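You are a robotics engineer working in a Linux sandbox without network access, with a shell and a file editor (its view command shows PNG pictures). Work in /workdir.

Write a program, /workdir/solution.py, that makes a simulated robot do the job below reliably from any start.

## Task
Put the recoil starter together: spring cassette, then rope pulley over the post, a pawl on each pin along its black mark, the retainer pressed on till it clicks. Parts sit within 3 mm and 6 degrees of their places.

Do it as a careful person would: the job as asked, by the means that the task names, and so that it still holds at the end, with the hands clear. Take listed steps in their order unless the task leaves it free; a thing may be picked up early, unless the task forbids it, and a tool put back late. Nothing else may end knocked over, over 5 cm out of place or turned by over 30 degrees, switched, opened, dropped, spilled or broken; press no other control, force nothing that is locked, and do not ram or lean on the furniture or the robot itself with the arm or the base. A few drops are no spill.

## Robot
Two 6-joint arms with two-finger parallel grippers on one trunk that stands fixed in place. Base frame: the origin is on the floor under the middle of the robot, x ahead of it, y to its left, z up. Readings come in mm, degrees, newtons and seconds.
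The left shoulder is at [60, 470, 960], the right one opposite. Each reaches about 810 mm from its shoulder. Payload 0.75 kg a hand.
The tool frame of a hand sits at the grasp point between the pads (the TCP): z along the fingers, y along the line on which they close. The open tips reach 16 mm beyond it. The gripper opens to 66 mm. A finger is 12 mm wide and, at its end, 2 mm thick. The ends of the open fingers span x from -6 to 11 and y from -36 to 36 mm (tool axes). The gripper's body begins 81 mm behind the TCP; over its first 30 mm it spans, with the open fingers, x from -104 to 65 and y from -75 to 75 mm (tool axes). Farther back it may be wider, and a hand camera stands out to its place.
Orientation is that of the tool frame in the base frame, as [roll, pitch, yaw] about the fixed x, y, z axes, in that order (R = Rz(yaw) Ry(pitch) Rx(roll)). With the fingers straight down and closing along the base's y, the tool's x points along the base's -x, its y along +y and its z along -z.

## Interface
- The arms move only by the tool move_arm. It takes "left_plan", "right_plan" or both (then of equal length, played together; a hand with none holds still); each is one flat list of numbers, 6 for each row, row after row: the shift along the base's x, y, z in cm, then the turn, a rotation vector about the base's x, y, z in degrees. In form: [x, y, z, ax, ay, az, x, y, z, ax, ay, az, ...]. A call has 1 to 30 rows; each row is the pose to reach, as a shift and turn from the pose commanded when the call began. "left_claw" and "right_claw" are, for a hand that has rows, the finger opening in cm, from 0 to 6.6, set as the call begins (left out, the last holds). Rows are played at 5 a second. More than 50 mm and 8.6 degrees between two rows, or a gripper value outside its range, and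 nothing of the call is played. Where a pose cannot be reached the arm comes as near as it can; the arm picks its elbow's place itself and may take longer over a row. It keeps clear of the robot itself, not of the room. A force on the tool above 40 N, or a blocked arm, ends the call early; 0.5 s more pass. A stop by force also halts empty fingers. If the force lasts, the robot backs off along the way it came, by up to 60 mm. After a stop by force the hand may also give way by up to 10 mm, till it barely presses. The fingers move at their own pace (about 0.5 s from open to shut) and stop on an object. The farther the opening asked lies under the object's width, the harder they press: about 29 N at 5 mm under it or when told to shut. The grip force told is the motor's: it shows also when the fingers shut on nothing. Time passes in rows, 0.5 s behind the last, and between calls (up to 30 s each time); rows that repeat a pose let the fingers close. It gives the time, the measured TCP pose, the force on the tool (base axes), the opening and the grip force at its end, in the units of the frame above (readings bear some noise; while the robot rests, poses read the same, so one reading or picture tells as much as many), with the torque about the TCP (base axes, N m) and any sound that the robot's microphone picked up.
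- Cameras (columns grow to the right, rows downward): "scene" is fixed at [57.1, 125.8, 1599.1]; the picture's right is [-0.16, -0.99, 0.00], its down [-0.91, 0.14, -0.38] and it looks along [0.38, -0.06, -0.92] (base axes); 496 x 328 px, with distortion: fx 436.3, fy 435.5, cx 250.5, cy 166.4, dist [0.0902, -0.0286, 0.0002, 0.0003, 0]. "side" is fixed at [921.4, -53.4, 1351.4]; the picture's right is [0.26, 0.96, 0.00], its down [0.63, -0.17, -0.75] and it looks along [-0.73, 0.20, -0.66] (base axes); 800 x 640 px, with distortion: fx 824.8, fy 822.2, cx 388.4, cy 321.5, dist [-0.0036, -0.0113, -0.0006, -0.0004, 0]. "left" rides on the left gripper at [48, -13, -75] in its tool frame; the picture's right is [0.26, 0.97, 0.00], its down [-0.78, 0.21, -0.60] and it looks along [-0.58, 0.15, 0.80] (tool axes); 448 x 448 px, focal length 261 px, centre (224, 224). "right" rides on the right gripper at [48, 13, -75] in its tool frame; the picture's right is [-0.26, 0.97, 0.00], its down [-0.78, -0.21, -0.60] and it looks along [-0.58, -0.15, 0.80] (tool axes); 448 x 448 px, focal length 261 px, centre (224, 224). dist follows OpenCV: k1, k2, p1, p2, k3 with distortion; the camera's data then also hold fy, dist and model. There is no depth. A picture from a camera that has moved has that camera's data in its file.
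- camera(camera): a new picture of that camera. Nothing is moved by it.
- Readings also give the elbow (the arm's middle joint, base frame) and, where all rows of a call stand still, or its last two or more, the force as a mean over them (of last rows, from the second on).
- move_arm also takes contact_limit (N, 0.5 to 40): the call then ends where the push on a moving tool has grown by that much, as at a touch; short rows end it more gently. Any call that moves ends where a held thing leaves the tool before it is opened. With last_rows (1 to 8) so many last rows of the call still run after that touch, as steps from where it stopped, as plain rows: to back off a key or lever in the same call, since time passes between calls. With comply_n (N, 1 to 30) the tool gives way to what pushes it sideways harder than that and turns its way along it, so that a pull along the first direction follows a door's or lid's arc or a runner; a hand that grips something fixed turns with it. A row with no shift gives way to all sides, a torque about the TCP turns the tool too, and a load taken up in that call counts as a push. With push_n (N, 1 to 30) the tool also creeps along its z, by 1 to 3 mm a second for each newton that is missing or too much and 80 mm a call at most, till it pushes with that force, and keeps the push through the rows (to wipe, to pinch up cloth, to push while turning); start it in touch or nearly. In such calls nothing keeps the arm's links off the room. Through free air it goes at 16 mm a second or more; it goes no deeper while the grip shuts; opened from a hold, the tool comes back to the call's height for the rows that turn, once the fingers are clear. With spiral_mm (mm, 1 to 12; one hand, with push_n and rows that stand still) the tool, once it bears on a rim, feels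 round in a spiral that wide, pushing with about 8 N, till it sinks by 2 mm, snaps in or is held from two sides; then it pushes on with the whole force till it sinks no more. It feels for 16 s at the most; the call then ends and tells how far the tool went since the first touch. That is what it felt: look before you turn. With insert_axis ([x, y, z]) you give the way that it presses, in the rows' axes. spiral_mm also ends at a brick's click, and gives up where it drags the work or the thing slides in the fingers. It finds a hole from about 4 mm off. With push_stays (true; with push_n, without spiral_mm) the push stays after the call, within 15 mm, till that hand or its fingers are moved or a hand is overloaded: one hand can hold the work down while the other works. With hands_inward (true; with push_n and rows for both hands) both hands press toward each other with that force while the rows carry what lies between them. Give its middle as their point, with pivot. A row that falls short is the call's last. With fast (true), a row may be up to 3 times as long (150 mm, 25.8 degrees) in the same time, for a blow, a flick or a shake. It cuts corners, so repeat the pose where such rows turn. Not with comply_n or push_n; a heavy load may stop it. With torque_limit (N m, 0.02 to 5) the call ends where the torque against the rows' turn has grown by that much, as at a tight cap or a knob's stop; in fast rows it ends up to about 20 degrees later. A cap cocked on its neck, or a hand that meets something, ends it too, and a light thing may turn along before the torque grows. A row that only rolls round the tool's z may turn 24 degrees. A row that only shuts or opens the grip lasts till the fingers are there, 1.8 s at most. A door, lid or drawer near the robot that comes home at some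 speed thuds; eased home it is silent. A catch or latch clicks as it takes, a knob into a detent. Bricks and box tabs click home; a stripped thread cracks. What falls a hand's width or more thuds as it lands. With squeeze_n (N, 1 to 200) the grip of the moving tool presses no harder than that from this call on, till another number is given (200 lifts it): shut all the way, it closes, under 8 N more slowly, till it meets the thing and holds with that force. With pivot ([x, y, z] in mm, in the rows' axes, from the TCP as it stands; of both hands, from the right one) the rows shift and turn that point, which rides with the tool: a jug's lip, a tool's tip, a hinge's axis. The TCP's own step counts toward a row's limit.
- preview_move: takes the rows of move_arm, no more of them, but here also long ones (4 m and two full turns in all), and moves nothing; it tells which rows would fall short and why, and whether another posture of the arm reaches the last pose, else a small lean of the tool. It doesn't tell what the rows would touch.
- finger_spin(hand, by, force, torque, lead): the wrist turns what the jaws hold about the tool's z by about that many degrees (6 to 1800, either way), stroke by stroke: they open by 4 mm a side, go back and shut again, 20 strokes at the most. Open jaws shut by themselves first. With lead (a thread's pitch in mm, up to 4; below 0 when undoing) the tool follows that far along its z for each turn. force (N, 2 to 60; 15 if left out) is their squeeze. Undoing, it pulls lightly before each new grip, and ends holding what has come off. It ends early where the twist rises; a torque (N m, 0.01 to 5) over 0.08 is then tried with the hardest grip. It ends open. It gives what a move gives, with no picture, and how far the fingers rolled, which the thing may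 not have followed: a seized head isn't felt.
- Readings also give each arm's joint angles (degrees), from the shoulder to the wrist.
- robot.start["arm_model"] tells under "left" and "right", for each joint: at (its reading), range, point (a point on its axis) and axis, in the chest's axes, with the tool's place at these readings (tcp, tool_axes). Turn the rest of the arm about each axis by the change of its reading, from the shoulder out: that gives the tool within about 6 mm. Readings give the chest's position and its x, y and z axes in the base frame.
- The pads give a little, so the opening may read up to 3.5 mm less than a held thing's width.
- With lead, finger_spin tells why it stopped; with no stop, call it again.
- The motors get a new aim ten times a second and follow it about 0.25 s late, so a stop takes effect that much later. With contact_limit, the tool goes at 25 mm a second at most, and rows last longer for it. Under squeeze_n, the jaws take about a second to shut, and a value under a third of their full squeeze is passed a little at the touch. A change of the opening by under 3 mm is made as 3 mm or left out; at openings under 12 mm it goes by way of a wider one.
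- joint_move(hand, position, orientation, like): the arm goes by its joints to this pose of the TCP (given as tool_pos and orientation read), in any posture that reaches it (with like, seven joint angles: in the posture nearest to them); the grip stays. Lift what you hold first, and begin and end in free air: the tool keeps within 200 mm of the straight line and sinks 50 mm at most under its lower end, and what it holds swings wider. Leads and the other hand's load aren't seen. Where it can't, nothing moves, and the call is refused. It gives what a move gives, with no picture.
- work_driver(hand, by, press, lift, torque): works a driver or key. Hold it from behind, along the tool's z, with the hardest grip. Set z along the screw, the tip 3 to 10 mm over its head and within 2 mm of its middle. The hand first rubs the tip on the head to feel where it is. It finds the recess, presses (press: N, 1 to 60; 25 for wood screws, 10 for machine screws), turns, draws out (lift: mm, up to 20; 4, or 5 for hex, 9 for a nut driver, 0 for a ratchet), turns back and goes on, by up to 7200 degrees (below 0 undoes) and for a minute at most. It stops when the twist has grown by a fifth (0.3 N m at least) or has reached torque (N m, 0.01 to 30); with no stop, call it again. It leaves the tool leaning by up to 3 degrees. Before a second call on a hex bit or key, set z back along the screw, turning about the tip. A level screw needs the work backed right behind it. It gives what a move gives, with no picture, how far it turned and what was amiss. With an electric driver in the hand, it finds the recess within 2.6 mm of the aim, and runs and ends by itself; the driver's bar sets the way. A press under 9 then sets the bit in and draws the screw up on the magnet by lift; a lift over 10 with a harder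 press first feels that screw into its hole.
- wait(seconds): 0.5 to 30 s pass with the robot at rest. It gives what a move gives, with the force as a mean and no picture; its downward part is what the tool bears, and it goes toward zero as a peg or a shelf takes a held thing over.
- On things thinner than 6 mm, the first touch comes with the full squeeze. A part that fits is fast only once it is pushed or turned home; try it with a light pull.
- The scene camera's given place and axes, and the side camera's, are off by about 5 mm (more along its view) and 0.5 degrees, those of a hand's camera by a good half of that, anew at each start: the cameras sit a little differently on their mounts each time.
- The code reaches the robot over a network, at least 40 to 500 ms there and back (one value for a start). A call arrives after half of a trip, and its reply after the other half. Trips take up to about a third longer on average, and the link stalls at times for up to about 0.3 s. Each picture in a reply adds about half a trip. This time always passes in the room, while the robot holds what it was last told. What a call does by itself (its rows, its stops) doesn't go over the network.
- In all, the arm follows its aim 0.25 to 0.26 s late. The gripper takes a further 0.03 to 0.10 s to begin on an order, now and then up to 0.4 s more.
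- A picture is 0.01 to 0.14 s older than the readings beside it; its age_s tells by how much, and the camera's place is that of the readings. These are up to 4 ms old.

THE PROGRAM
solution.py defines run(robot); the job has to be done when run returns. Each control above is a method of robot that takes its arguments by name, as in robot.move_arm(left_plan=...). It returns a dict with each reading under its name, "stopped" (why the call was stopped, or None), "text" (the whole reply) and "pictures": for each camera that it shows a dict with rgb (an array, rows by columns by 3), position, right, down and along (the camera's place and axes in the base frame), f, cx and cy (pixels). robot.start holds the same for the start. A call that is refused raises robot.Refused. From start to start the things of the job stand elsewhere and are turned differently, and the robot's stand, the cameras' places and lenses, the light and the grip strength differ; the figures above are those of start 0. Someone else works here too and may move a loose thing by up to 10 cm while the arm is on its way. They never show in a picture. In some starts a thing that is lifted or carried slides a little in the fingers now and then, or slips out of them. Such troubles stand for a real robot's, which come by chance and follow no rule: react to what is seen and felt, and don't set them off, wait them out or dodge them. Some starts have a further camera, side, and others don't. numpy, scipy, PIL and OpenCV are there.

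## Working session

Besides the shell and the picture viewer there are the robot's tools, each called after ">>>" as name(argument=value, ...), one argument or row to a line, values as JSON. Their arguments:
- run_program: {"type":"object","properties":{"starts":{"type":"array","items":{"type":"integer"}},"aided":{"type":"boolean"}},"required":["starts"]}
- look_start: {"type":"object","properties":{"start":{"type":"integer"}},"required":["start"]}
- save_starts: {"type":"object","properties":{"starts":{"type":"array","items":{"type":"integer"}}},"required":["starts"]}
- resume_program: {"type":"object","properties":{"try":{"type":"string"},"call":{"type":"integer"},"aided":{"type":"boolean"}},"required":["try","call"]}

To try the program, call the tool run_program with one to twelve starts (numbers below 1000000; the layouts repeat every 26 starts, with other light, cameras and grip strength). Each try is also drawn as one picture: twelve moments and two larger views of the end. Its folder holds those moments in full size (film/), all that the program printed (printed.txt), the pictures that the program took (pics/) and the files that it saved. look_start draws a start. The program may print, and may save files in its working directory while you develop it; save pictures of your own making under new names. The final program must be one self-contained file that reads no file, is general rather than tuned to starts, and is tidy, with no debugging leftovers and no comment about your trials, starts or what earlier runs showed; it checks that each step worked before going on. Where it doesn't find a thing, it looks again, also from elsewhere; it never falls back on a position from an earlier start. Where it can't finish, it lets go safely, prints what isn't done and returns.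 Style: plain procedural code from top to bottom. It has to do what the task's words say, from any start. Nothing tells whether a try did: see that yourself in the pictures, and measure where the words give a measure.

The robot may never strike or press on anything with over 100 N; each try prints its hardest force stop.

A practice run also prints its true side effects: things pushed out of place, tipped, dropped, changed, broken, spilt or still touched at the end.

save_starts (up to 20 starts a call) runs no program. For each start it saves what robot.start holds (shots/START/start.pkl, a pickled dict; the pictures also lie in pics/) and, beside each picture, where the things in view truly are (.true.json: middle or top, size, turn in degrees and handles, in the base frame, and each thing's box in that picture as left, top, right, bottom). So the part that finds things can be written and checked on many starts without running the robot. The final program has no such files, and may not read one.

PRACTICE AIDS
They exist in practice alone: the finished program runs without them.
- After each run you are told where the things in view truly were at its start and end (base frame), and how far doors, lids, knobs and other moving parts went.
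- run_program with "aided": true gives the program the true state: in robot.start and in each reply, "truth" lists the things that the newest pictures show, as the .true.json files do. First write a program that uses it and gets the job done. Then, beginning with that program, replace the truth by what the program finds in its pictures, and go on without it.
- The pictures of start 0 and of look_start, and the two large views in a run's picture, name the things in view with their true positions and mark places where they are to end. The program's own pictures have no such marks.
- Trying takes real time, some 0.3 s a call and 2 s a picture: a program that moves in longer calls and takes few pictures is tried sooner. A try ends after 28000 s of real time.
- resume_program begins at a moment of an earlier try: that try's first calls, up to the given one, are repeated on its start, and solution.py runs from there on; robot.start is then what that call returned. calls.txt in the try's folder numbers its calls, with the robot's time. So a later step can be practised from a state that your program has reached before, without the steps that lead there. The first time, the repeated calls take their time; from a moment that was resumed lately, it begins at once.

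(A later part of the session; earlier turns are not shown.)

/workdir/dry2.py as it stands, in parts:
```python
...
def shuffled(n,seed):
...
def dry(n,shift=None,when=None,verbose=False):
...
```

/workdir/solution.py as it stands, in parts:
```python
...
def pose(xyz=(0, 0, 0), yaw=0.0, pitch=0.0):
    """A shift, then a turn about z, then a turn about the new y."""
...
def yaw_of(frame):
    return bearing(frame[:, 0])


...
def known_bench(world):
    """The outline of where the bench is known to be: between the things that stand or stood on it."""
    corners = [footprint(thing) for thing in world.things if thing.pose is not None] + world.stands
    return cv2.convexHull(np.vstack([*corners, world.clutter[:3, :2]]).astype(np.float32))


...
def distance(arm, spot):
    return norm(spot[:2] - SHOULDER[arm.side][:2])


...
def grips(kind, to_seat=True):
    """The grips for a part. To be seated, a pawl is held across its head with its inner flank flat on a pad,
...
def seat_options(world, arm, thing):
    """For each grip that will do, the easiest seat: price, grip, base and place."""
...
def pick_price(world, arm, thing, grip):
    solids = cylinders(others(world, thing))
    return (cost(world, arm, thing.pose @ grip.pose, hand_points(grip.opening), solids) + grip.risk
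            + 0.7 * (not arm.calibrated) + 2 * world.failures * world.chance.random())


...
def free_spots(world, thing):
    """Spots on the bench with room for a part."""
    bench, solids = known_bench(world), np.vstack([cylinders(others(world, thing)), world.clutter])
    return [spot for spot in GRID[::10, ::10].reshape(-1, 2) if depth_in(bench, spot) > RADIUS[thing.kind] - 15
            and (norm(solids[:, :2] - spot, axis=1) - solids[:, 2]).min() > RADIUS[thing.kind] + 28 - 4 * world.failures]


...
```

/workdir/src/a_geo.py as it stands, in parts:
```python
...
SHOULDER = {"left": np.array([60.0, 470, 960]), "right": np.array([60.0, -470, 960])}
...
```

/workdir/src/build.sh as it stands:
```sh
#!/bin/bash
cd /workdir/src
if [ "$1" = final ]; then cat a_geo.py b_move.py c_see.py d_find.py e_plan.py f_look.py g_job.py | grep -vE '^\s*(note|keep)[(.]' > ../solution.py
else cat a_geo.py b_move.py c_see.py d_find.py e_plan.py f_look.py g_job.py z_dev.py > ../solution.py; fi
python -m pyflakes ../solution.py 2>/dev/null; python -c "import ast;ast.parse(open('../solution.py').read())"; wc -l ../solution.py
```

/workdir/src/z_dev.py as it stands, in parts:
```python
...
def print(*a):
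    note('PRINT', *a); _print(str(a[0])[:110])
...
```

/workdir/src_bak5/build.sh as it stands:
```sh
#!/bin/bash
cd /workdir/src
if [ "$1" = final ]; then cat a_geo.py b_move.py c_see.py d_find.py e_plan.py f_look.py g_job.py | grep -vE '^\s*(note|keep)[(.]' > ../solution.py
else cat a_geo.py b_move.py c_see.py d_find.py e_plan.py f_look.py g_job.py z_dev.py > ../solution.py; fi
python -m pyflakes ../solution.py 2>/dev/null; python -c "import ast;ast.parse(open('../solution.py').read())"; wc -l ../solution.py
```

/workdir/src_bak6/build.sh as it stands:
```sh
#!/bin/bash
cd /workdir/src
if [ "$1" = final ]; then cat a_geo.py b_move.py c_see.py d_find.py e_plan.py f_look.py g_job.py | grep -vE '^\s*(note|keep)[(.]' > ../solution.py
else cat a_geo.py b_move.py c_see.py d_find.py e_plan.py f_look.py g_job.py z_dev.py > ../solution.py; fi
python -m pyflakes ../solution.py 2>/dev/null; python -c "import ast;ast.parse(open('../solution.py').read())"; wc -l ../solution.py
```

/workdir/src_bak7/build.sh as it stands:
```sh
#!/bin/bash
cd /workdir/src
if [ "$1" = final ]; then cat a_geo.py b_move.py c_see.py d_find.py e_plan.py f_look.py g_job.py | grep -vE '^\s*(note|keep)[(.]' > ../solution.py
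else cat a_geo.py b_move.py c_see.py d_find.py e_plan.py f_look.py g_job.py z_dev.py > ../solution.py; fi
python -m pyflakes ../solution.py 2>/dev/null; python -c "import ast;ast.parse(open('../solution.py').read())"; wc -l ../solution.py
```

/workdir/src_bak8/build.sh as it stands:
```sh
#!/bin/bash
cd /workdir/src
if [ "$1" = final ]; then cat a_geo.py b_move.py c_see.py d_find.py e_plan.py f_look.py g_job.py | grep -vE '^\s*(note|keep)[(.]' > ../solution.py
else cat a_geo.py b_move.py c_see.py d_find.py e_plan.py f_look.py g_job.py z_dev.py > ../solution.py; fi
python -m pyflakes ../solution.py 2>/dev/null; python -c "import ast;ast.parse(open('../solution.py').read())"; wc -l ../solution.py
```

```bash
cd /workdir && cat src/g_job.py
```

```text
# ------------------------------------------------------------------ planning

HOVER = 64.0                # things are carried this high, over the housing's post


def new_grip(shut, opening, width, tilt, risk, misfit=np.eye(4)):
    """A way to hold a part: the tool's pose on it before and after the fingers shut and draw
    it straight, the opening to come with, the width held and a price for its being unsure."""
    return SimpleNamespace(pose=misfit @ shut, shut=shut, opening=opening, width=width, tilt=tilt, risk=risk)


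def grips(kind, to_seat=True):
    """The grips for a part. To be seated, a pawl is held across its head with its inner flank flat on a pad,
    or the finger would not fit in beside the post. Else a leaning hand may also take it askew: its head rolls
    forward along a pad as the fingers draw it straight. Its round ends give the poorest hold.
    The pulley must not come between the camera and the housing."""
    height, opening, width = {"cassette": (1.5, 66, 54.4), "pulley": (14.5, 66, 52.0),
                              "pawl": (3.5, 42, 10.5), "retainer": (7.0, 46, 20.5)}[kind]
    ways = [(0, spin, 0, width, 0) for spin in range(0, 360, 15)]
    if kind == "pawl":
        ways = [(-skew / 22, spin + side * PAWL_TAPER, side * skew, width, (skew / 15) ** 2) for spin in (0, 180)
                for side, skew in ([(-1, 0)] if to_seat else product((-1, 1), (0, 22)))]
    if kind == "pawl" and not to_seat:
        ways += [(7.7, spin + off, 0, 25.7, 9 + (off / 9) ** 2) for spin in (90, 270) for off in range(-14, 15, 7)]
    holds, least = [], -20 if kind == "pulley" and to_seat else -40
    for (along, spin, skew, width, risk), tilt in product(ways, range(least, 55, 5)):
        slant = 5 * np.sin(np.radians(tilt))
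        tips = (slant, 0, max(height, 1 + abs(slant)) if kind == "pawl" else height + abs(slant))
        shut = pose((along, 0, 0), spin) @ pose(tips, 0, 180 - tilt) @ pose(-FINGERTIP)
        if skew == 0 or abs(tilt) >= 20:
            holds.append(new_grip(shut, opening, width, tilt, risk, pose(yaw=skew) @ pose((abs(skew) / 7.5, 0, 0))))
    return holds


def tight_grips(kind):
    """The grips for a part that lies askew or hemmed in, with the fingers only a little open.
    A pawl may be rolled a little between the pads, or be held by its ends from far round its side."""
    rolls = [pose((0, 0, 4.5)) @ from_vector((0, 0, 0, roll, 0, 0)) @ pose((0, 0, -4.5)) for roll in (0, 20, -20)]
    holds = []
    for grip, roll, spare in product(grips(kind, False), rolls[:3 if kind == "pawl" else 1], (8, 14)):
        misfit = roll @ grip.pose @ inv(grip.shut)
        if kind != "pawl" or grip.width < PAWL_LENGTH:
            holds.append(new_grip(grip.shut, min(WIDE_OPEN, grip.width + spare + norm(to_vector(misfit)[3:]) / 4),
                                  grip.width, grip.tilt, grip.risk + lean_of(roll) / 10 + 10 / spare, misfit))
    spins = (80, 90, 100, 260, 270, 280) if kind == "pawl" else ()
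    for spin, tilt, depth, spare in product(spins, range(-70, 45, 5), (0, 1.2, 2.4, 3.6), (8, 14)):
        shut = pose((7.7, 0, 4.5), spin, 180 - tilt) @ pose((0, 0, depth) - FINGERTIP)
        holds.append(new_grip(shut, 26 + spare, 26.0, tilt, 12 - 2 * depth + 10 / spare))
    return holds


def seat_price(world, arm, frame, grip, solids):
    """The cost of holding a part at its seat. The camera judges best from straight above,
    and an outstretched arm is unsteady."""
    elbow = joints_for(arm, raised(frame @ grip.pose, 30))[2]
    return (cost(world, arm, frame @ grip.pose, HAND_POINTS, solids) + ((grip.tilt + 26) / 45) ** 2
            + (max(0, 58 - elbow) / 8) ** 2)


def seat_options(world, arm, thing):
    """For each grip that will do, the easiest seat: price, grip, base and place."""
    solids, options, known = cylinders(others(world, thing)), [], {}
    places = [(base, place, base.pose @ place) for base, place in seats(world, thing.kind)]
    sequel = [0] * len(places)
    if thing.kind == "pulley":
        sequel = [min(50, *(seat_price(world, other, frame @ PINS[0], grip, solids)
                            for other in world.arms for grip in grips("pawl")[::2])) for _, _, frame in places]
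    for grip in grips(thing.kind):
        prices = []
        for (_, _, frame), extra in zip(places, sequel):
            key = tuple(np.round(frame @ grip.pose, 2).ravel())
            if key not in known:
                known[key] = seat_price(world, arm, frame, grip, solids)
            prices.append(known[key] + 2 * extra)
        if min(prices) < np.inf:
            options.append((min(prices) - 2 * min(sequel), grip, *places[np.argmin(prices)][:2]))
    return options


def pick_price(world, arm, thing, grip):
    solids = cylinders(others(world, thing))
    return (cost(world, arm, thing.pose @ grip.pose, hand_points(grip.opening), solids) + grip.risk
            + 0.7 * (not arm.calibrated) + 2 * world.failures * world.chance.random())


def hemmed_in(world, thing):
    return all(pick_price(world, arm, thing, grip) == np.inf
               for arm, grip in product(world.arms, grips(thing.kind, False)))


def plan_rescue(world, thing):
    """Arm and grip for a part that lies askew, hemmed in or on top of something. The fingers have
    to fit in between what is around it, and should come down level with each other."""
    solids, options = cylinders(others(world, thing)), []
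    with_bench = np.vstack([solids, (*thing.pose[:2, 3], 200, BENCH_HEIGHT - 2, -np.inf)])
    faces = [thing.pose @ face for face in FACES[:2 if thing.kind == "pawl" else 1]]
    for face, arm, grip in product(faces, world.arms, tight_grips(thing.kind)):
        tool = face @ grip.pose
        price = cost(world, arm, tool, HAND_POINTS, solids)
        if price < np.inf:
            gap = min(clearance(world, tool, hand_points(opening), with_bench)
                      for opening in np.linspace(grip.opening, grip.width + 2, 3))
            price += grip.risk + max(0, 2.5 - gap) ** 2 + (tool[2, 1] / 0.2) ** 2 + 2 * (not arm.calibrated)
            if gap > -4:
                options.append((price + 2 * world.failures * world.chance.random(), face, arm, grip))
    if not options:
        raise Failure(f"no hand can get at the {thing.kind}")
    _, thing.pose, arm, grip = min(options, key=lambda option: option[0])
    note('RESCUE', _, arm.side, 'tilt', grip.tilt, 'open', grip.opening, grip.width, 'risk', grip.risk, 'z', (thing.pose @ grip.pose)[:3, 2], 'y', (thing.pose @ grip.pose)[:3, 1], 'gap', clearance(world, thing.pose @ grip.pose, hand_points(grip.opening), with_bench))
    return arm, grip, None, None


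def free_spots(world, thing):
    """Spots on the bench with room for a part."""
    bench, solids = known_bench(world), np.vstack([cylinders(others(world, thing)), world.clutter])
    return [spot for spot in GRID[::10, ::10].reshape(-1, 2) if depth_in(bench, spot) > RADIUS[thing.kind] - 15
            and (norm(solids[:, :2] - spot, axis=1) - solids[:, 2]).min() > RADIUS[thing.kind] + 28 - 4 * world.failures]


def resting_place(world, arm):
    """Where an arm can put back what it holds: where that came from, or near there.
    If the hand cannot lean back far enough to lay it flat, it has to topple the rest of the way."""
    thing, grasp = arm.grasp.thing, arm.grasp
    points, solids = hand_points(arm.opening + 16, (thing.kind, grasp.pose)), cylinders(others(world, thing))
    rest = min(0, 35 - np.degrees(np.arcsin(grasp.pose[0, 2])))
    attitude = inv(grasp.pose) @ pose(FINGERTIP, 0, rest) @ pose(-FINGERTIP) @ grasp.pose
    home = thing.home[:2, 3]
    frames = [pose((*spot, BENCH_HEIGHT), yaw_of(thing.home) + turn) @ attitude
              for spot in [home] + sorted(free_spots(world, thing), key=lambda spot: norm(spot - home))[:40]
              for turn in range(0, 360, 30)]
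    return min(frames, key=lambda frame: cost(world, arm, frame @ inv(grasp.pose), points, solids)
               + norm(frame[:2, 3] - home) / 30 + norm(to_vector(inv(held_pose(arm)) @ frame)) / 60)


def plan_relay(world, thing, endings):
    """The easiest way to set a part down where an arm can take it on to its seat, or at least nearer to that arm."""
    solids, spots, best = cylinders(others(world, thing)), free_spots(world, thing), (np.inf,)
    for arm, (finisher, options) in product(world.arms, endings):
        picks = sorted(((pick_price(world, arm, thing, grip), grip) for grip in grips(thing.kind, False)),
                       key=lambda pick: pick[0])[:12]
        options = sorted(options, key=lambda option: option[0])[:12]
        if not options or picks[0][0] + options[0][0] > best[0]:
            continue
        spots.sort(key=lambda spot: max(distance(arm, spot) - 40, distance(finisher, spot), 480)
                   + 0.1 * norm(spot - thing.pose[:2, 3]))
        for (rank, spot), yaw in product(enumerate(spots[:12:2] + spots[12:100:8]), range(0, 360, 20)):
            frame = pose((*spot, BENCH_HEIGHT), yaw)
            first, grip = min(((price + strain(arm, frame @ grip.shut), grip) for price, grip in picks),
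                              key=lambda leg: leg[0])
            second, last = min(((option[0] + strain(finisher, frame @ option[1].pose), option[1])
                                for option in options), key=lambda leg: leg[0])
            if distance(finisher, spot) < distance(finisher, thing.pose[:2, 3]) - 40:
                second = min(second, 30 + distance(finisher, spot) / 20)
            price = first / 2 + second + 0.7 * (not finisher.calibrated) + 0.1 * rank
            if price < best[0] and all(clearance(world, frame @ hold.shut, hand_points(hold.opening), solids) > 10
                                       for hold in (grip, last)):
                best = price, arm, grip, None, frame
    return best


def plan(world, thing):
    """The next move of a part: arm, grip, base and place; without a base, a stop on the bench."""
    if not lies_flat(thing.pose) or world.failures > 1 and hemmed_in(world, thing):
        return plan_rescue(world, thing)
    endings = [(arm, seat_options(world, arm, thing)) for arm in world.arms]
    moves = [(price + pick_price(world, arm, thing, grip), arm, grip, base, place)
             for arm, options in endings for price, grip, base, place in options]
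    best = min(moves, key=lambda option: option[0], default=(np.inf,))
    easiest = min([option[0] for _, options in endings for option in options], default=np.inf)
    if best[0] > easiest + 6:
        relay = plan_relay(world, thing, endings)
        note(' direct', best[0], 'relay', relay[0], 'easiest', easiest)
        best = relay if relay[0] + 3 < best[0] else best
    if best[0] == np.inf:
        raise Failure(f"no arm can bring the {thing.kind} to its seat")
    note('PLAN', thing.kind, best[0], best[1].side, 'tilt', best[2].tilt, 'w', best[2].width, 'relay' if best[3] is None else 'seat', best[4][:2, 3], joints_for(best[1], thing.pose @ best[2].pose))
    return best[1:]


# ------------------------------------------------------------------ handling a part

def held_pose(arm):
    return tool_of(arm) @ arm.grasp.pose


def holding(arm):
    return arm.grasp is not None and abs(arm.opening - arm.grasp.grip.width) < 1 + 0.07 * arm.grasp.grip.width


def rise(arm, height=HOVER):
    """Lift the fingertips, or the underside of what they hold, to a height over the bench."""
    tool = tool_of(arm)
    lowest = held_pose(arm)[2, 3] if arm.grasp else carry_points(tool, FINGERTIP)[2] - 2
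    if BENCH_HEIGHT + height - lowest > 3:
        move(arm, raised(tool, BENCH_HEIGHT + height - lowest), step=9)


def take(world, arm, thing, grip):
    """Come down on a part, looking on the way, grip it and lift it."""
    thing.measured = False
    set_opening(arm, grip.opening)
    travel(world, arm, raised(thing.pose @ grip.pose, max(35, BENCH_HEIGHT + HOVER - thing.pose[2, 3])))
    flat = lies_flat(thing.pose)
    for height, span in ((22, 18), (0, 5)):
        picture = behind(hand_picture(arm), ("post", world.housing.pose))
        keep('over_' + thing.kind, arm, picture)
        guess = raised(thing.pose, BENCH_HEIGHT - thing.pose[2, 3]) if flat else thing.pose
        found, quality = wide_fit(picture, thing.kind, guess, span, ON_BENCH if flat else 3 * ASKEW,
                                  NEAR_YAWS.get(thing.kind, (0,)))
        note('  over', quality, to_vector(inv(thing.pose) @ found), found[2, 3] - BENCH_HEIGHT)
        if quality < SEEN:
            raise Failure(f"the {thing.kind} is not where it was")
        thing.pose = level(found) if flat else found
        goal = thing.pose @ grip.pose
        move(arm, raised(goal, height + 14), raised(goal, height + 2), step=8)
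    settle(arm, raised(goal, 2))
    height = lower(arm, goal, FINGERTIP, beyond=0 if flat else 0.7)
    if height > 4:
        raise Failure(f"the fingers do not get down beside the {thing.kind}")
    if thing.kind == "retainer" and height < -2.2:
        settle(arm, goal, across=1.5, upright=1.5)
    relax(arm)
    note('  grip at', miss(arm, arm.joints, goal, FINGERTIP))
    in_hand = inv(tool_of(arm)) @ goal @ inv(grip.shut)
    in_hand[1, 3] = inv(grip.shut)[1, 3]
    if thing.kind == "pawl":
        in_hand[:3, :3] = inv(grip.shut)[:3, :3]
    for squeeze in (6 if thing.kind == "pawl" else 200, 200):
        set_opening(arm, 0, squeeze_n=squeeze)
        note('  shut', arm.opening, miss(arm, arm.joints, goal, FINGERTIP))
    arm.grasp = SimpleNamespace(thing=thing, pose=in_hand, prior=in_hand, grip=grip)
    if flat or thing.home is None:
        thing.home = thing.pose
        world.stands.append(footprint(thing))
    note('  width', arm.opening)
    if not holding(arm):
        raise Failure(f"the fingers have missed the {thing.kind}")
    rise(arm)
    picture = hand_picture(arm)
    keep('held_' + thing.kind, arm, picture)
    sight_held(arm, picture)


def sight_held(arm, picture):
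    """Measure how the part lies in the fingers. It may have slid along the pads, or turned between them."""
    grasp, tool = arm.grasp, tool_of(arm)
    kind, guess, yaw = grasp.thing.kind, tool @ grasp.prior, bearing(grasp.prior[1, :2]) - 90
    if not holding(arm):
        raise Failure(f"the {kind} has slipped out of the fingers")

    def seek(doubt, slides, drops=(0,), spins=(0,)):
        return best_fit([close_fit(picture, kind, guess, doubt, guess @ pose((*slide * heading(yaw), -drop), spin))
                         for slide, drop, spin in product(slides, drops, spins)])

    found, quality = seek(doubts(2.5, 0.6, 0.7, 1, 1, 12 if kind == "pulley" else 3, yaw=yaw), (0, 2, -2))
    note('  held', quality, to_vector(inv(guess @ pose(yaw=yaw)) @ found @ pose(yaw=yaw)))
    if quality < 0.88:
        slid = seek(doubts(4, 0.6, 3, 1, 6, 12, yaw=yaw), (0, 3, -3, 6, -6), (0, 3, -3, 6),
                    (0, 15, -15) if kind == "pawl" else (0,))
        note('  loose', slid[1], to_vector(inv(guess @ pose(yaw=yaw)) @ slid[0] @ pose(yaw=yaw)))
        if slid[1] > quality + 0.12:
            found, quality = slid
            grasp.prior = inv(tool) @ found
    if quality < CLEAR[kind] - 0.25:
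        keep('heldbad_' + kind, arm, picture)
        raise Failure(f"the {kind} lies badly in the fingers")
    grasp.pose = inv(tool) @ found


def aim(world, arm, base, place):
    """From one picture of both the part and its seat: the tool pose at which it sits."""
    picture, kind = hand_picture(arm), arm.grasp.thing.kind
    keep('aim_' + kind, arm, picture)
    sight_held(arm, picture)
    if kind == "pawl" and abs(yaw_of(arm.grasp.grip.shut @ arm.grasp.pose)) > 9:
        raise Failure("the pawl has turned in the fingers")
    sight_assembly(world, behind(picture, (kind, held_pose(arm))))
    target = base.pose @ place
    if kind != "pawl":
        target = pose(target[:3, 3], yaw_of(held_pose(arm)))
    return target @ inv(arm.grasp.pose)


def release(arm, spread=16.0):
    """Open the fingers by so much and lift them away."""
    thing = arm.grasp.thing
    thing.pose, thing.measured, arm.grasp = level(held_pose(arm)), False, None
    set_opening(arm, min(WIDE_OPEN, arm.opening + spread))
    keep('open_' + thing.kind, arm, hand_picture(arm))
    rise(arm, max(HOVER, thing.pose[2, 3] - BENCH_HEIGHT + 30))
    set_opening(arm, WIDE_OPEN)


def put_down(world, arm, frame):
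    """Set the held part on the bench."""
    goal = frame @ inv(arm.grasp.pose)
    travel(world, arm, raised(goal, HOVER))
    move(arm, raised(goal, 8), step=9)
    lower(arm, goal, arm.grasp.pose[:3, 3], beyond=2)
    relax(arm)
    release(arm)


def roll_to_mark(world, arm, place):
    """The pulley may have turned under the pawl that is held on its pin: roll the hand after it.
    Gives the pawl's height over its seat, as last seen."""
    for tries_left in (2, 1, 0):
        error = miss(arm, arm.joints, aim(world, arm, world.pulley, place), arm.grasp.pose[:3, 3])
        note('  ROLL', -error[5], 'height', -error[2])
        if -error[2] > 3.5 or abs(error[5]) < 2.2 or not tries_left:
            return -error[2]
        send(arm, [arm.command @ pose(yaw=np.clip(error[5], -7, 7) / tool_of(arm)[2, 2])] * 2)


def insert(world, arm, base, place):
    """Line the held part up over its post or pin and let it down; if it catches, try again."""
    kind, entry = arm.grasp.thing.kind, ENTRY[arm.grasp.thing.kind]
    travel(world, arm, raised(base.pose @ place @ inv(arm.grasp.pose), entry + 21))
    goal = aim(world, arm, base, place)
    move(arm, raised(goal, entry + 13), step=6)
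    settle(arm, raised(goal, entry + 13), arm.grasp.pose[:3, 3], across=1.2)
    for along, across in ((0, 0), (0, 0), (0.9, 0), (-0.9, 0), (0, 0.9), (0, -0.9), (1.8, 0), (-1.8, 0)):
        shift = pose(pose(yaw=yaw_of(goal))[:3, :3] @ (along, across, 0))
        for _ in range(4):
            move(arm, raised(shift @ goal, entry + 4), step=3)
            settle(arm, raised(shift @ goal, entry + 4), arm.grasp.pose[:3, 3], across=0.5, upright=1.6)
            goal = aim(world, arm, base, place)
            error = miss(arm, steady_joints(arm), shift @ goal, arm.grasp.pose[:3, 3])
            note('  lined', error)
            if norm(error[:2]) < 1 and norm(error[3:]) < 3:
                break
        height = lower(arm, shift @ goal, arm.grasp.pose[:3, 3], -1.3 if kind == "pawl" else 4, entry)
        note('  LOWERED', kind, height)
        if kind == "pawl" and height < 5:
            height = roll_to_mark(world, arm, place)
        if height < {"pawl": 3.5, "retainer": 5}.get(kind, 2.5):
            return
        move(arm, raised(tool_of(arm), entry + 4 - height), step=4, free=False)
        goal = aim(world, arm, base, place)
    raise Failure(f"the {kind} does not go on")


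def pinched_span(tool):
    """From where to where, across the fingers, a pawl reaches in between the pads of a tool on it."""
    rim = teardrop(PAWL_HEAD, PAWL_TIP, PAWL_LENGTH, count=60)[0]
    x, y, z = (carry_points(inv(tool), [(*point, z) for point in rim for z in (5, 7, 9)]) - FINGERTIP).T
    between = y[(np.abs(x) < 5.4) & (z < 0)]
    return between.min(), between.max()


def plan_pinch(world, pawl):
    """Arm, tool pose on the pulley and opening with which to swing a pawl toward its mark.
    Pads that stand askew to the pawl would twist it against its pin, so that is a last resort."""
    solids, options = cylinders(others(world, pawl)), []
    post = cylinders([SimpleNamespace(kind="post", pose=world.housing.pose)])
    for grip, skew in product(grips("pawl"), (0, 10, -10, 20, -20, 30, -30, 45, -45)):
        ahead = 2.5 + max(grip.pose[0, 2], -5 * grip.pose[0, 2])
        tool = pose((PAWL_LENGTH, 0, 1), skew) @ pose((ahead, 0, 0), PAWL_TAPER) @ grip.pose
        low, high = pinched_span(tool)
        tool = tool @ pose((0, (low + high) / 2, 0))
        for arm, most in product(world.arms, (30, 18, 9)):
            swing = np.clip(off_mark(pawl), -most, most)
            opening = high - low + 2 * (PAWL_LENGTH * abs(np.sin(np.radians(swing))) + 2.5)
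            place = pin_of(pawl) @ pose(yaw=off_mark(pawl) - swing) @ tool
            price = seat_price(world, arm, world.pulley.pose @ place @ inv(grip.pose), grip, solids)
            if price < np.inf:
                gap = clearance(world, world.pulley.pose @ place, hand_points(opening), post)
                price += (4 / gap if gap > 1 else np.inf) + (skew / 7) ** 2 + 2 * arm.parked - abs(swing) / 4
                options.append((price, arm, place, opening))
    best = min(options, key=lambda option: option[0], default=(np.inf,))
    if best[0] == np.inf:
        raise Failure("no arm can get at the pawl's tip")
    note('PINCH', best[0], best[1].side, best[3], 'yaw', yaw_of(inv(pin_of(pawl)) @ best[2]), joints_for(best[1], world.pulley.pose @ best[2]))
    return best[1:]


def turn_to_mark(world, pawl):
    """Swing a pawl round its pin: the fingers close gently on its tip, over the mark's."""
    arm, place, opening = plan_pinch(world, pawl)
    use(world, arm)
    travel(world, arm, raised(world.pulley.pose @ place, 26))
    for height, across in ((16, 1.2), (8, 0.6), (0, 0.5)):
        picture = hand_picture(arm)
        keep('pinch_pawl', arm, picture)
        sight_assembly(world, picture)
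        set_opening(arm, opening)
        goal = raised(world.pulley.pose @ place, height)
        move(arm, goal, step=4)
        settle(arm, goal, across=across, upright=1.5)
    note('  pinch at', to_vector(inv(goal) @ tool_of(arm)))
    set_opening(arm, 0, squeeze_n=6)
    note('  pinched', arm.opening)
    set_opening(arm, opening)
    rise(arm)
    set_opening(arm, WIDE_OPEN)


def inspect_pawls(world):
    """See both pawls on their pins, and give the one that lies farther off its mark."""
    spot, pawls = world.housing.pose[:2, 3], seated(world, "pawl")
    arm = min(world.arms, key=lambda arm: distance(arm, spot) + 150 * arm.parked)
    use(world, arm)
    for turn in (0, 50, -50, 0):
        picture = look_at(world, arm, spot, turn, 20, 85)
        keep('inspect_pawl', arm, picture)
        seen = sight_assembly(world, picture)
        note('  MARKS', len(seen), np.array([off_mark(pawl) for pawl in pawls]))
        if len(seen) == 2:
            return max(pawls, key=lambda pawl: abs(off_mark(pawl)))
        for pawl in pawls:
            if all(pawl is not other for other in seen):
                picture = behind(picture, ("post", world.housing.pose))
                found = sight_pawl(picture, world.pulley.pose @ pin_of(pawl), 2.4, range(-120, 121, 8))
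                if found is not None:
                    pawl.place = inv(world.pulley.pose) @ found
        place_housing(world, world.housing.pose)
    for pawl in pawls:
        if all(pawl is not other for other in seen):
            pawl.base, pawl.measured = None, False
    raise Failure("a pawl is not on its pin")


def align_pawls(world):
    for count in range(12):
        pawl = inspect_pawls(world)
        if abs(off_mark(pawl)) < 2.3 + 0.2 * count:
            return
        turn_to_mark(world, pawl)
    raise Failure("a pawl does not come to lie along its mark")


def press_home(arm):
    """Press the held retainer straight down, harder and harder, until it clicks.
    Each joint is led by as much as it gives under that push."""
    start = backward(arm.side, arm.command)
    lead = -effects(arm, arm.joints, arm.grasp.pose[:3, 3])[2] * GIVE
    commands = [forward(arm.side, start + lead * push) for push in range(0, 70, 5)]
    for count in range(1, len(commands)):
        if arm.clicked or arm.reply[arm.side + "_force"][2] > 32:
            break
        send(arm, [commands[count]] * 2)
        note('  push', count, carry_points(held_pose(arm), (0, 0, 0)), arm.reply[arm.side + '_force'], arm.clicked)
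    send(arm, commands[count - 1::-1])
    if not arm.clicked:
        raise Failure("the retainer does not click")


def check_seat(world, arm, thing, base, place):
    """Look at a part that has been let go, if need be from further sides."""
    for turn in (0, 30, -30):
        picture = look_at(world, arm, world.housing.pose[:2, 3], turn, 20, 85) if turn else hand_picture(arm)
        keep('after_' + thing.kind, arm, picture)
        sight_assembly(world, behind(picture, (thing.kind, thing.pose)))
        if sight_seated(world, picture, thing, base, place):
            return
    raise Failure(f"the {thing.kind} is not to be seen at its place")


# ------------------------------------------------------------------ the job

def recover(world, arm):
    """After a mishap, put back what a hand still holds and lift the hand clear."""
    for thing in world.things[1:]:
        thing.measured = False
    if arm.parked:
        return
    set_opening(arm, 0 if holding(arm) else min(WIDE_OPEN, arm.opening + 16))
    if holding(arm) and arm.grasp.thing.base is None:
        rise(arm)
        if not world.housing.measured:
            survey(world)
        put_down(world, arm, resting_place(world, arm))
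    elif holding(arm):
        release(arm)
    elif arm.grasp:
        arm.grasp.thing.pose = pose((*held_pose(arm)[:2, 3], BENCH_HEIGHT))
    arm.grasp = None
    rise(arm)


def let_go(arm):
    """Set down what a hand holds right where it is."""
    if holding(arm):
        frame = held_pose(arm)
        lower(arm, raised(tool_of(arm), BENCH_HEIGHT - frame[2, 3]), arm.grasp.pose[:3, 3], beyond=2)
        release(arm)
    arm.grasp = None
    rise(arm)


def install(world, kind):
    """Bring a part of this kind to its seat, if need be with stops on the bench."""
    if not world.housing.measured:
        find_housing(world)
    for _ in range(8):
        thing = find(world, kind)
        if thing.base is not None:
            return
        arm, grip, base, place = plan(world, thing)
        if not arm.calibrated:
            calibrate(world, arm)
            continue
        if kind == "retainer" and base is not None:
            align_pawls(world)
        use(world, arm)
        take(world, arm, thing, grip)
        if base is not None:
            break
        put_down(world, arm, resting_place(world, arm) if place is None else place)
    else:
        raise Failure(f"the {kind} cannot be brought within reach")
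    arm.clicked = False
    insert(world, arm, base, place)
    if kind == "retainer":
        press_home(arm)
        thing.base, thing.place = base, place
    if kind != "pawl":
        relax(arm)
    release(arm, 3.3 if kind == "pawl" else 16)
    check_seat(world, arm, thing, base, place)


def to_do(world):
    return [thing.kind for thing in sorted(world.things[1:], key=lambda thing: SEAT[thing.kind]) if thing.base is None]


def run(robot):
    world = new_world(robot)
    for _ in range(40):
        if not to_do(world) or world.failures == 6:
            break
        if attempt(install, world, to_do(world)[0]):
            world.failures = 0
        else:
            world.failures += 1
            for arm in world.arms:
                if not attempt(recover, world, arm):
                    attempt(let_go, arm)
    for arm in world.arms:
        attempt(park, world, arm)
    print("Not done: " + ", ".join(to_do(world)) if to_do(world) else "The starter is assembled.")
```

```bash
cd /workdir && src/build.sh && python dry2.py '[321,392]' v 2>&1 | tail -60; cat dry2.py
```

```text
1950 ../solution.py
321 FAIL['no arm can bring the cassette to its seat', 'no arm can bring the cassette to its seat', 'no arm can bring the cassette to its seat', 'no arm can bring the cassette to its seat']Not done: cassette, pulley, pawl, pawl, retainer housing [516.  94.] rows 377 cpu 7 carton 33 out 0
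392 FAIL['no arm can bring the pawl to its seat.', 'no arm can bring the pawl to its seat.', 'no arm can bring the pawl to its seat.', 'no arm can bring the pawl to its seat.']Not done: pawl, retainer housing [469.  83.] rows 1538 cpu 12 carton 32 out 0
     PLAN cassette 2 left tilt 15 w 54 seat [0. 0.] [-32. 62. 54. 1. 49. -2.]
     PLAN pulley 0 left tilt 0 w 52 seat [0. 0.] [-34. 36. 106. 0. 38. -28.]
     PLAN pawl 8 left tilt 35 w 10 relay [420. 180.] [-52. 66. 52. -3. 27. 5.]
     PLAN pawl 65 right tilt 20 w 10 relay [500. -20.] [42. 66. 48. -4. 47. 10.]
     PLAN pawl 3 left tilt 5 w 10 seat [-17. 0.] [-37. 45. 88. -5. 50. 136.]
     PINCH 1 left 15 yaw -0 [-41. 52. 66. -2. 58. 24.]
import sys,pickle,json,glob,time,re,numpy as np
import solution as s
from solution import *
from builtins import print
np.set_printoptions(precision=0,suppress=True,linewidth=200)
def truth(n):
    seen={}
    for f in glob.glob(f'shots/{n}/pics/*.true.json'):
        for t in json.load(open(f))['things']: seen[(t['name'],tuple(t['centre']))]=t
    return list(seen.values())
class R:
    class Refused(Exception): pass
PARTS={'starter housing':70,'spring cassette':28,'rope pulley':39,'starter pawl':15,'retainer':21}
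def shuffled(n,seed):
    rng=np.random.default_rng(seed); T=truth(n%26)
    b=[t for t in T if t['name']=='fuel bottle'][0]; B=pose((*b['centre'][:2],0),b['yaw'])
    T=[t for t in T if t['name'] not in('funnel','hose clips carton')]
    T+=[dict(name='funnel',centre=list(carry_points(B,(140,20,0))),yaw=0),dict(name='hose clips carton',centre=list(carry_points(B,(305,-35,0))),yaw=b['yaw']+14)]
    placed=[(np.array(t['centre'][:2]),{'fuel bottle':42,'funnel':48,'hose clips carton':66}[t['name']]) for t in T if t['name'] in('fuel bottle','funnel','hose clips carton')]
    for t in sorted((t for t in T if t['name'] in PARTS),key=lambda t:-PARTS[t['name']]):
        h=t['name']=='starter housing'
        for _ in range(5000):
            p=rng.uniform((139,-334),(290,-193)) if h else rng.uniform((-82,-383),(383,-71))
            c=carry_points(B,(*p,0))[:2]; far=min(norm(c-SHOULDER[k][:2]) for k in SHOULDER)
            if far<(645 if h else 695) and c[0]>(290 if h else 210) and all(norm(c-o)>r+PARTS[t['name']]+12 for o,r in placed): break
        t['centre']=[*c,0]; t['yaw']=rng.uniform(-180,180); placed.append((c,PARTS[t['name']]))
    return T
def dry(n,shift=None,when=None,verbose=False):
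    robot=R(); robot.start=pickle.load(open(f'shots/{n%26}/start.pkl','rb'))
    world=s._new_world(robot); T=shuffled(n,n); pawls=[t for t in world.things if t.kind=='pawl']; clut=[]
    for t in T:
        c=np.array(t['centre'][:2]); y=t.get('yaw',0); nm=t['name']
        if nm=='starter housing': world.housing.pose=pose((*(c-15.5*heading(y+90)),702),y)
        if nm=='spring cassette': world.things[1].pose=pose((*c,702))
        if nm=='rope pulley': world.pulley.pose=pose((*c,702),y+90-12+0)
        if nm=='retainer': world.things[5].pose=pose((*c,702))
        if nm=='starter pawl': pawls.pop().pose=pose((*(c-7.7*heading(y+90)),702),y+90)
        for k,key in (('fuel bottle','bottle'),('funnel','funnel'),('hose clips carton','carton')):
            if nm==k: clut+=[(*c,r,702+top,-np.inf) for r,top in CLUTTER[key]]
    world.clutter=np.array(clut).reshape(-1,5)
    rows=[0]; out_=[0]
    box=[pose((*t['centre'][:2],702),t['yaw']) for t in T if t['name']=='hose clips carton']; worst=[99]
    def follow(arm,path,free=True):
        for q in path:
            if arm.grasp: out_[0]=min(out_[0],depth_in(known_bench(world),(tool_at(arm,q)@arm.grasp.pose)[:,3]))
            for b in box:
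                P=carry_points(inv(b)@tool_at(arm,q),hand_points(arm.opening,arm.grasp and (arm.grasp.thing.kind,arm.grasp.pose)))
                worst[0]=min(worst[0],(np.abs(P)-(60,50,70)).max(1).min())
        arm.joints=np.clip(path[-1],*FULL_RANGE); arm.command=forward(arm.side,arm.joints); rows[0]+=len(path)+3
    def set_opening(arm,o,**k): arm.opening=o if o else W[0]
    W=[0]; take0=TAKE
    def take(world,arm,thing,grip): W[0]=grip.width; take0(world,arm,thing,grip)
    def calibrate(world,arm):
        for o in world.arms:
            if o is not arm: park(world,o)
        for v in [(0, 85, 130), (65, 60, 100), (-65, 60, 100), (0, 45, 90)]: s.look_at(world,arm,world.housing.pose[:2,3],*v)
        arm.calibrated=True; world.housing.measured=True
    def sight_loose(world,p,kind,near):
        t=min(loose(world,kind),key=lambda t:norm(t.pose[:2,3]-near)); t.measured=True; return t
    def survey(world,thorough=False):
        for a in world.arms: park(world,a)
    def lower(arm,goal,*a,**k): follow(arm,[joints_for(arm,goal)]); return 0
    def check_seat(world,arm,thing,base,place): thing.base,thing.place=base,inv(base.pose)@thing.pose
    s.__dict__.update(follow=follow,set_opening=set_opening,take=take,calibrate=calibrate,sight_loose=sight_loose,survey=survey,lower=lower,check_seat=check_seat,
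        relax=lambda a:0,hand_picture=lambda a:None,behind=lambda *a:None,keep=lambda *a:0,wide_fit=lambda p,k,g,*a:(g,1),sight_held=lambda *a:0,
        sight_assembly=lambda w,p:seated(w,'pawl'),press_home=lambda a:0,settle=lambda arm,goal,*a,**k:follow(arm,[joints_for(arm,goal)]),sight_housing=lambda w,p,d,*a:w.housing.pose)
    s.NOTES.clear(); t0=time.process_time(); out='ok'
    s.__dict__.update(new_world=lambda r:world,install=s._install,print=lambda *a:s.note('PRINT',*a))
    robot.wait=None
    s._run(robot); P=[l[6:] for l in s.NOTES if l.startswith('PRINT')]; out=('ok' if 'assembled' in P[-1] else 'FAIL')+str([p[9:50] for p in P[:-1]][:4])+(P[-1] if 'Not' in P[-1] else '')
    for pawl in seated(world,'pawl'):
        pawl.place=pawl.place@pose(yaw=7); world.things[5].pose=None
        try: s.plan_pinch(world,pawl)
        except Failure as e: out+=' nopinch'
    out+=' lengthwise'*any(l.startswith('PLAN') and ' w 25.7' in l for l in s.NOTES)
    print(n,out,'housing',world.housing.pose[:2,3],'rows',rows[0],'cpu',round(time.process_time()-t0),'carton',round(worst[0]),'out',round(out_[0]))
    for l in s.NOTES:
        if verbose and l.startswith(('PLAN','PINCH')): print('    ',re.sub(r'(\d)\.\d+',r'\1',re.sub(' +',' ',l)))
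    sys.stdout.flush()
TAKE=s.take
if __name__=='__main__':
    for n in eval(sys.argv[1]): dry(n,verbose=len(sys.argv)>2)
```

>>> run_program(
  starts=[217],
)

```text
start 217: the program ran to its end; ended at 524 s after 343 calls; force stops 0; side effects: none; picture: runs/062_start217/film.png
truly, at the start (base frame, mm): starter housing middle [485.0, 149.0, 729.0], turned -47.0 degrees; spring cassette middle [453.0, 308.0, 707.0], turned -83.0 degrees; rope pulley middle [351.0, 224.0, 718.0], turned -19.0 degrees; starter pawl middle [370.0, 95.0, 706.0], turned -168.0 degrees; starter pawl middle [563.0, -18.0, 706.0], turned -112.0 degrees; retainer middle [335.0, 358.0, 709.0], turned 96.0 degrees; fuel bottle cap middle [495.0, 424.0, 886.0], turned -45.0 degrees; fuel bottle middle [495.0, 424.0, 797.0], turned -45.0 degrees; funnel middle [608.0, 340.0, 752.0], turned -45.0 degrees; hose clips carton middle [686.0, 184.0, 737.0], turned -31.0 degrees
truly, at the end (base frame, mm): starter housing middle [484.0, 150.0, 729.0], turned -48.0 degrees; spring cassette middle [477.0, 143.0, 711.0], turned -56.0 degrees; rope pulley middle [476.0, 144.0, 732.0], turned 54.0 degrees; starter pawl middle [472.0, 127.0, 743.0], turned -117.0 degrees; starter pawl middle [480.0, 161.0, 743.0], turned 65.0 degrees; retainer middle [476.0, 143.0, 756.0], turned 87.0 degrees; fuel bottle cap middle [495.0, 424.0, 886.0], turned -45.0 degrees; fuel bottle middle [495.0, 424.0, 797.0], turned -45.0 degrees; index card middle [495.0, 707.0, 703.0], turned -39.0 degrees
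truly, parts that move: parts scale tare button slides from 0 (shut) to 2 (open) mm: -0 at the start, -0 to -0 on the way, -0 at the end
The starter is assembled.
```

```bash
cd /workdir && cat > _t.py <<'E'
from dry2 import *
for n in (321,392):
    print(n)
    for t in shuffled(n,n):
        c=np.array(t['centre'][:2]); print('  ',t['name'],c,round(t['yaw']),[round(norm(c-SHOULDER[k][:2])) for k in SHOULDER])
E
python _t.py; cat src/e_plan.py
```

```text
321
   starter housing [518. 110.] -6 [583, 739]
   spring cassette [566. -19.] 99 [704, 678]
   rope pulley [309. 230.] 166 [346, 743]
   starter pawl [423. 362.] 95 [379, 907]
   starter pawl [376. 152.] -102 [448, 697]
   retainer [497. 274.] 144 [479, 863]
   fuel bottle cap [495. 424.] -45 [437, 994]
   fuel bottle [495. 424.] -45 [437, 994]
   funnel [608. 339.] 0 [564, 977]
   hose clips carton [686. 184.] -31 [688, 905]
392
   starter housing [461.  70.] 149 [567, 672]
   spring cassette [582. 148.] -82 [613, 809]
   rope pulley [396. 244.] -144 [405, 789]
   starter pawl [472. -66.] 2 [676, 577]
   starter pawl [551. -47.] -67 [713, 648]
   retainer [343. 156.] 176 [423, 686]
   fuel bottle cap [530. 389.] -45 [477, 979]
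   fuel bottle [530. 389.] -45 [477, 979]
   funnel [643. 304.] 0 [606, 969]
   hose clips carton [721. 149.] -31 [735, 905]
# ------------------------------------------------------------------ keeping clear

BEAM_FRONT, BEAM_TOP, TRUNK_FRONT = 192.0, 836.0, 40.0      # the robot's own crossbeam and trunk


def box_points(*spans):
    axes = [np.linspace(low, high, int((high - low) / 18) + 2) for low, high in spans]
    points = np.array(list(product(*axes)))
    return points[((points == points.min(0)) | (points == points.max(0))).sum(1) > 1]


HAND_POINTS = np.vstack([
    box_points((-32, 27), (-78, 78), (-115, -72)), box_points((-105, -55), (-25, 25), (-140, -86)),
    box_points((36, 64), (-24, 24), (-100, -72)),
    [(*point, z) for point in ring(45, 12)[0] for z in range(-120, -240, -25)]])
FINGER_EDGES = FINGER[[0, 1, 2, 0]] + np.linspace(0, 1, 9)[:, None, None] ** 2 * (FINGER[3:] - FINGER[[0, 1, 2, 0]])
FINGER_POINTS = np.vstack([box_points((-30, 27), (0, 30), (-70, -50)), *FINGER_EDGES,
                           *(FINGER_EDGES[:5, ::2] + FINGER_EDGES[:5, 1::2]) / 2])


def cylinders(things):
    """What the things take up, as rows of x, y, radius, top and bore."""
    return np.array([(*carry_points(thing.pose, (x, y, 0))[:2], radius, thing.pose[2, 3] + top, *(bore or [-np.inf]))
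                     for thing in things if thing.pose is not None
                     for x, y, radius, _, top, *bore in BODY[thing.kind]]).reshape(-1, 5)


def others(world, thing):
    return [other for other in world.things if other is not thing]


def hand_points(opening, load=None):
    """Points on the hand, in the tool frame; load is a held thing's kind and pose there."""
    finger = FINGER_POINTS + (0, opening / 2, 0)
    points = [HAND_POINTS, finger, finger * (1, -1, 1)]
    if load:
        for x, y, radius, bottom, _ in BODY[load[0]]:
            points.append(carry_points(load[1], np.c_[ring(radius, 12)[0] + (x, y), [bottom] * 12]))
    return np.vstack(points)


def clearance(world, tool, points, solids):
    """The least gap between the hand and the solids, the clutter, the bench and the robot's body.
    The clutter is known only roughly, so it is given less room when the job gets stuck."""
    points = carry_points(tool, points)
    gap = min(np.maximum(points[:, 0] - BEAM_FRONT, np.abs(points[:, 2] - BEAM_TOP + 30) - 30).min(),
              points[:, 0].min() - TRUNK_FRONT, points[:len(HAND_POINTS), 2].min() - BENCH_HEIGHT)
    solids = np.vstack([solids, world.clutter - (0, 0, 3 * world.failures, 0, 0)])
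    solids = solids[norm(solids[:, :2] - tool[:2, 3], axis=1) < solids[:, 2] + 220]
    if len(solids):
        outward = np.hypot(points[:, :1] - solids[:, 0], points[:, 1:2] - solids[:, 1])
        beside = np.maximum(outward - solids[:, 2], solids[:, 4] - outward)
        gap = min(gap, np.maximum(beside, points[:, 2:] - solids[:, 3]).min())
    return gap


def footprint(thing):
    """A ring of points round a thing's middle under which there must be bench, with room to spare."""
    return thing.pose[:2, 3] + ring(RADIUS[thing.kind] - 15, 12)[0]


def known_bench(world):
    """The outline of where the bench is known to be: between the things that stand or stood on it."""
    corners = [footprint(thing) for thing in world.things if thing.pose is not None] + world.stands
    return cv2.convexHull(np.vstack([*corners, world.clutter[:3, :2]]).astype(np.float32))


def depth_in(outline, spot):
    return cv2.pointPolygonTest(outline, (float(spot[0]), float(spot[1])), True)


def strain(arm, tool):
    """How awkward a pose is for the arm; infinite where it cannot be taken."""
    q = joints_for(arm, tool)
    if (q != q.clip(*WORK_RANGE)).any():
        return np.inf
    tilt = 180 - lean_of(tool)
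    return (tilt / 20) ** 2 + (q[5] / 120) ** 2 + (q[3] / 40) ** 2 + (
        max(0, 42 - q[2]) / 15 + max(0, q[1] - 62) / 3 + max(0, q[1] - 68) * 8 + max(0, 22 - q[4]) / 4)


def cost(world, arm, tool, points, solids):
    """Strain, plus a price for coming near anything."""
    price = strain(arm, tool)
    if price < np.inf:
        gap = clearance(world, tool, points, solids)
        price += 4 * max(0, 1 - gap / 25) ** 2 if gap > 3 else np.inf
    return price


def within_reach(arm, tool):
    """The pose, drawn toward the shoulder if it lies too far out, and with the wrist bent no more than it can."""
    wrist = tool[:3, 3] - HAND * tool[:3, 2] - carry_points(arm.base, SHOULDER[arm.side])
    room = np.sqrt(max(WRIST_REACH ** 2 - wrist[2] ** 2, 0))
    q = joints_for(arm, pose((*wrist[:2] * min(0, room / norm(wrist[:2]) - 1), 0)) @ tool)
    q[4] = min(q[4], WORK_RANGE[1, 4])
    return tool_at(arm, q)


def travel(world, arm, goal):
    """Go to a pose by a way that keeps the hand and its load clear of everything, and if it can,
    the load over the bench. Only near its ends may that way come as close to things as these do."""
    start, bench = tool_of(arm), arm.grasp and known_bench(world)
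    points = hand_points(arm.opening, arm.grasp and (arm.grasp.thing.kind, arm.grasp.pose))
    solids = cylinders(others(world, arm.grasp and arm.grasp.thing))
    ends = [(end[:3, 3], clearance(world, end, points, solids) - 2) for end in (start, goal)]

    def footing(tool):
        return depth_in(bench, (tool @ arm.grasp.pose)[:, 3]) if arm.grasp else np.inf

    def spare(tool):
        margin = min(22, *(gap + 0.2 * norm(tool[:3, 3] - end) for end, gap in ends))
        inward = footing(tool) - min(0, footing(start), footing(goal))
        return min((clearance(world, tool, points, solids) - margin) * 22 / max(margin, 8), (inward + 12) / 12)

    best = -np.inf, None
    for count in range(320):
        height = max(start[2, 3], goal[2, 3]) + (15 * count if count < 8 else world.chance.uniform(0, 200))
        stops = [raised(tool, height - tool[2, 3]) for tool in (start, goal)]
        if count >= 8:
            shift = pose((*world.chance.normal(0, 70, 2), 0))
            stops = [stops[0], *[shift @ stop for stop in stops if world.chance.random() < 0.7], stops[1]]
        stops = [within_reach(arm, stop) for stop in stops]
        stops = [stop for stop in stops if min(norm(stop - start), norm(stop - goal)) > 1] + [goal]
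        tools = [tool for a, b in zip([start] + stops, stops) for tool in line(arm.side, a, b)]
        path = np.array([joints_for(arm, tool) for tool in tools])
        if np.abs(path - path.clip(*FULL_RANGE)).max() < 2:
            best = max(best, (min(map(spare, tools)), stops), key=lambda way: way[0])
        if best[0] >= -count / 22:
            break
    else:
        raise Failure(f"no free way for the {arm.side} arm")
    note('    way', count, best[0], len(best[1]))
    arm.parked = False
    move(arm, *best[1])


def park(world, arm):
    if not arm.parked:
        out = np.sign(SHOULDER[arm.side][1])
        travel(world, arm, pose((380, out * 580, 1080), 0, 180))
        arm.parked = True
```

```bash
cd /workdir && cat > _t.py <<'E'
from dry2 import *
import solution as s
W=[]
p0=s.plan
def plan(world,thing):
    W[:]=[world,thing]
    print('plan',thing.kind,thing.pose[:2,3],round(yaw_of(thing.pose)),world.failures)
    return p0(world,thing)
s.plan=plan
dry(392,verbose=True)
world,thing=W
thing=[t for t in world.things if t.kind=='pawl' and t.base is None][0]
print(thing.pose[:2,3])
for arm in world.arms:
    pp=sorted((pick_price(world,arm,thing,g),g.tilt,g.width) for g in grips('pawl',False))
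    print(arm.side,pp[:5])
    so=seat_options(world,arm,thing); print(' seat',[(round(o[0],1),o[1].tilt) for o in sorted(so,key=lambda o:o[0])][:10])
world.failures=0
sp=free_spots(world,thing); print(len(sp))
sp.sort(key=lambda p:max(distance(a,p) for a in world.arms))
for p in sp[:12]: print(p,[round(distance(a,p)) for a in world.arms])
print(known_bench(world).reshape(-1,2))
E
python _t.py
```

```text
plan cassette [582. 148.] 0 0
plan pulley [396. 244.] -66 0
plan pawl [544. -50.] 23 0
plan pawl [544. -50.] 23 1
plan pawl [472. -74.] 92 2
plan pawl [544. -50.] 23 2
plan pawl [420. 180.] 20 2
plan pawl [500. -20.] 60 0
plan pawl [500. -20.] 60 1
plan pawl [500. -20.] 60 2
plan pawl [500. -20.] 60 3
plan pawl [500. -20.] 60 4
plan pawl [500. -20.] 60 5
392 FAIL['no arm can bring the pawl to its seat.', 'no arm can bring the pawl to its seat.', 'no arm can bring the pawl to its seat.', 'no arm can bring the pawl to its seat.']Not done: pawl, retainer housing [469.  83.] rows 1538 cpu 14 carton 32 out 0
     PLAN cassette 2 left tilt 15 w 54 seat [0. 0.] [-32. 62. 54. 1. 49. -2.]
     PLAN pulley 0 left tilt 0 w 52 seat [0. 0.] [-34. 36. 106. 0. 38. -28.]
     PLAN pawl 8 left tilt 35 w 10 relay [420. 180.] [-52. 66. 52. -3. 27. 5.]
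     PLAN pawl 65 right tilt 20 w 10 relay [500. -20.] [42. 66. 48. -4. 47. 10.]
     PLAN pawl 3 left tilt 5 w 10 seat [-17. 0.] [-37. 45. 88. -5. 50. 136.]
     PINCH 1 left 15 yaw -0 [-41. 52. 66. -2. 58. 24.]
[500. -20.]
left [(inf, -40, 10.5), (inf, -40, 10.5), (inf, -40, 10.5), (np.float64(inf), -40, 10.5), (inf, -40, 10.5)]
 seat [(np.float64(0.4), 0), (np.float64(0.6), 5), (np.float64(1.0), 10), (np.float64(1.6), 15), (np.float64(1.7), -5), (np.float64(1.8), -5), (np.float64(1.9), -10), (np.float64(1.9), 0), (np.float64(2.1), -15), (np.float64(2.4), 20)]
right [(np.float64(3.8219105703182974), 15, 10.5), (np.float64(4.736925125101765), 20, 10.5), (np.float64(5.394881281468187), -30, 10.5), (np.float64(6.399259375081174), 25, 10.5), (np.float64(7.308981135373072), -15, 10.5)]
 seat []
83
[480. -40.] [661, 601]
[500. -40.] [674, 615]
[480. -60.] [676, 587]
[540. -20.] [686, 658]
[520. -40.] [687, 630]
[500. -60.] [689, 601]
[560.  20.] [673, 700]
[540. -40.] [700, 644]
[560.  40.] [659, 714]
[400. 160.] [460, 716]
[400. 180.] [447, 734]
[420. 180.] [462, 743]
[[643. 304.]
 [530. 389.]
 [379. 261.]
 [373. 250.]
 [373. 238.]
 [420.  70.]
 [472. -74.]
 [544. -50.]]
```

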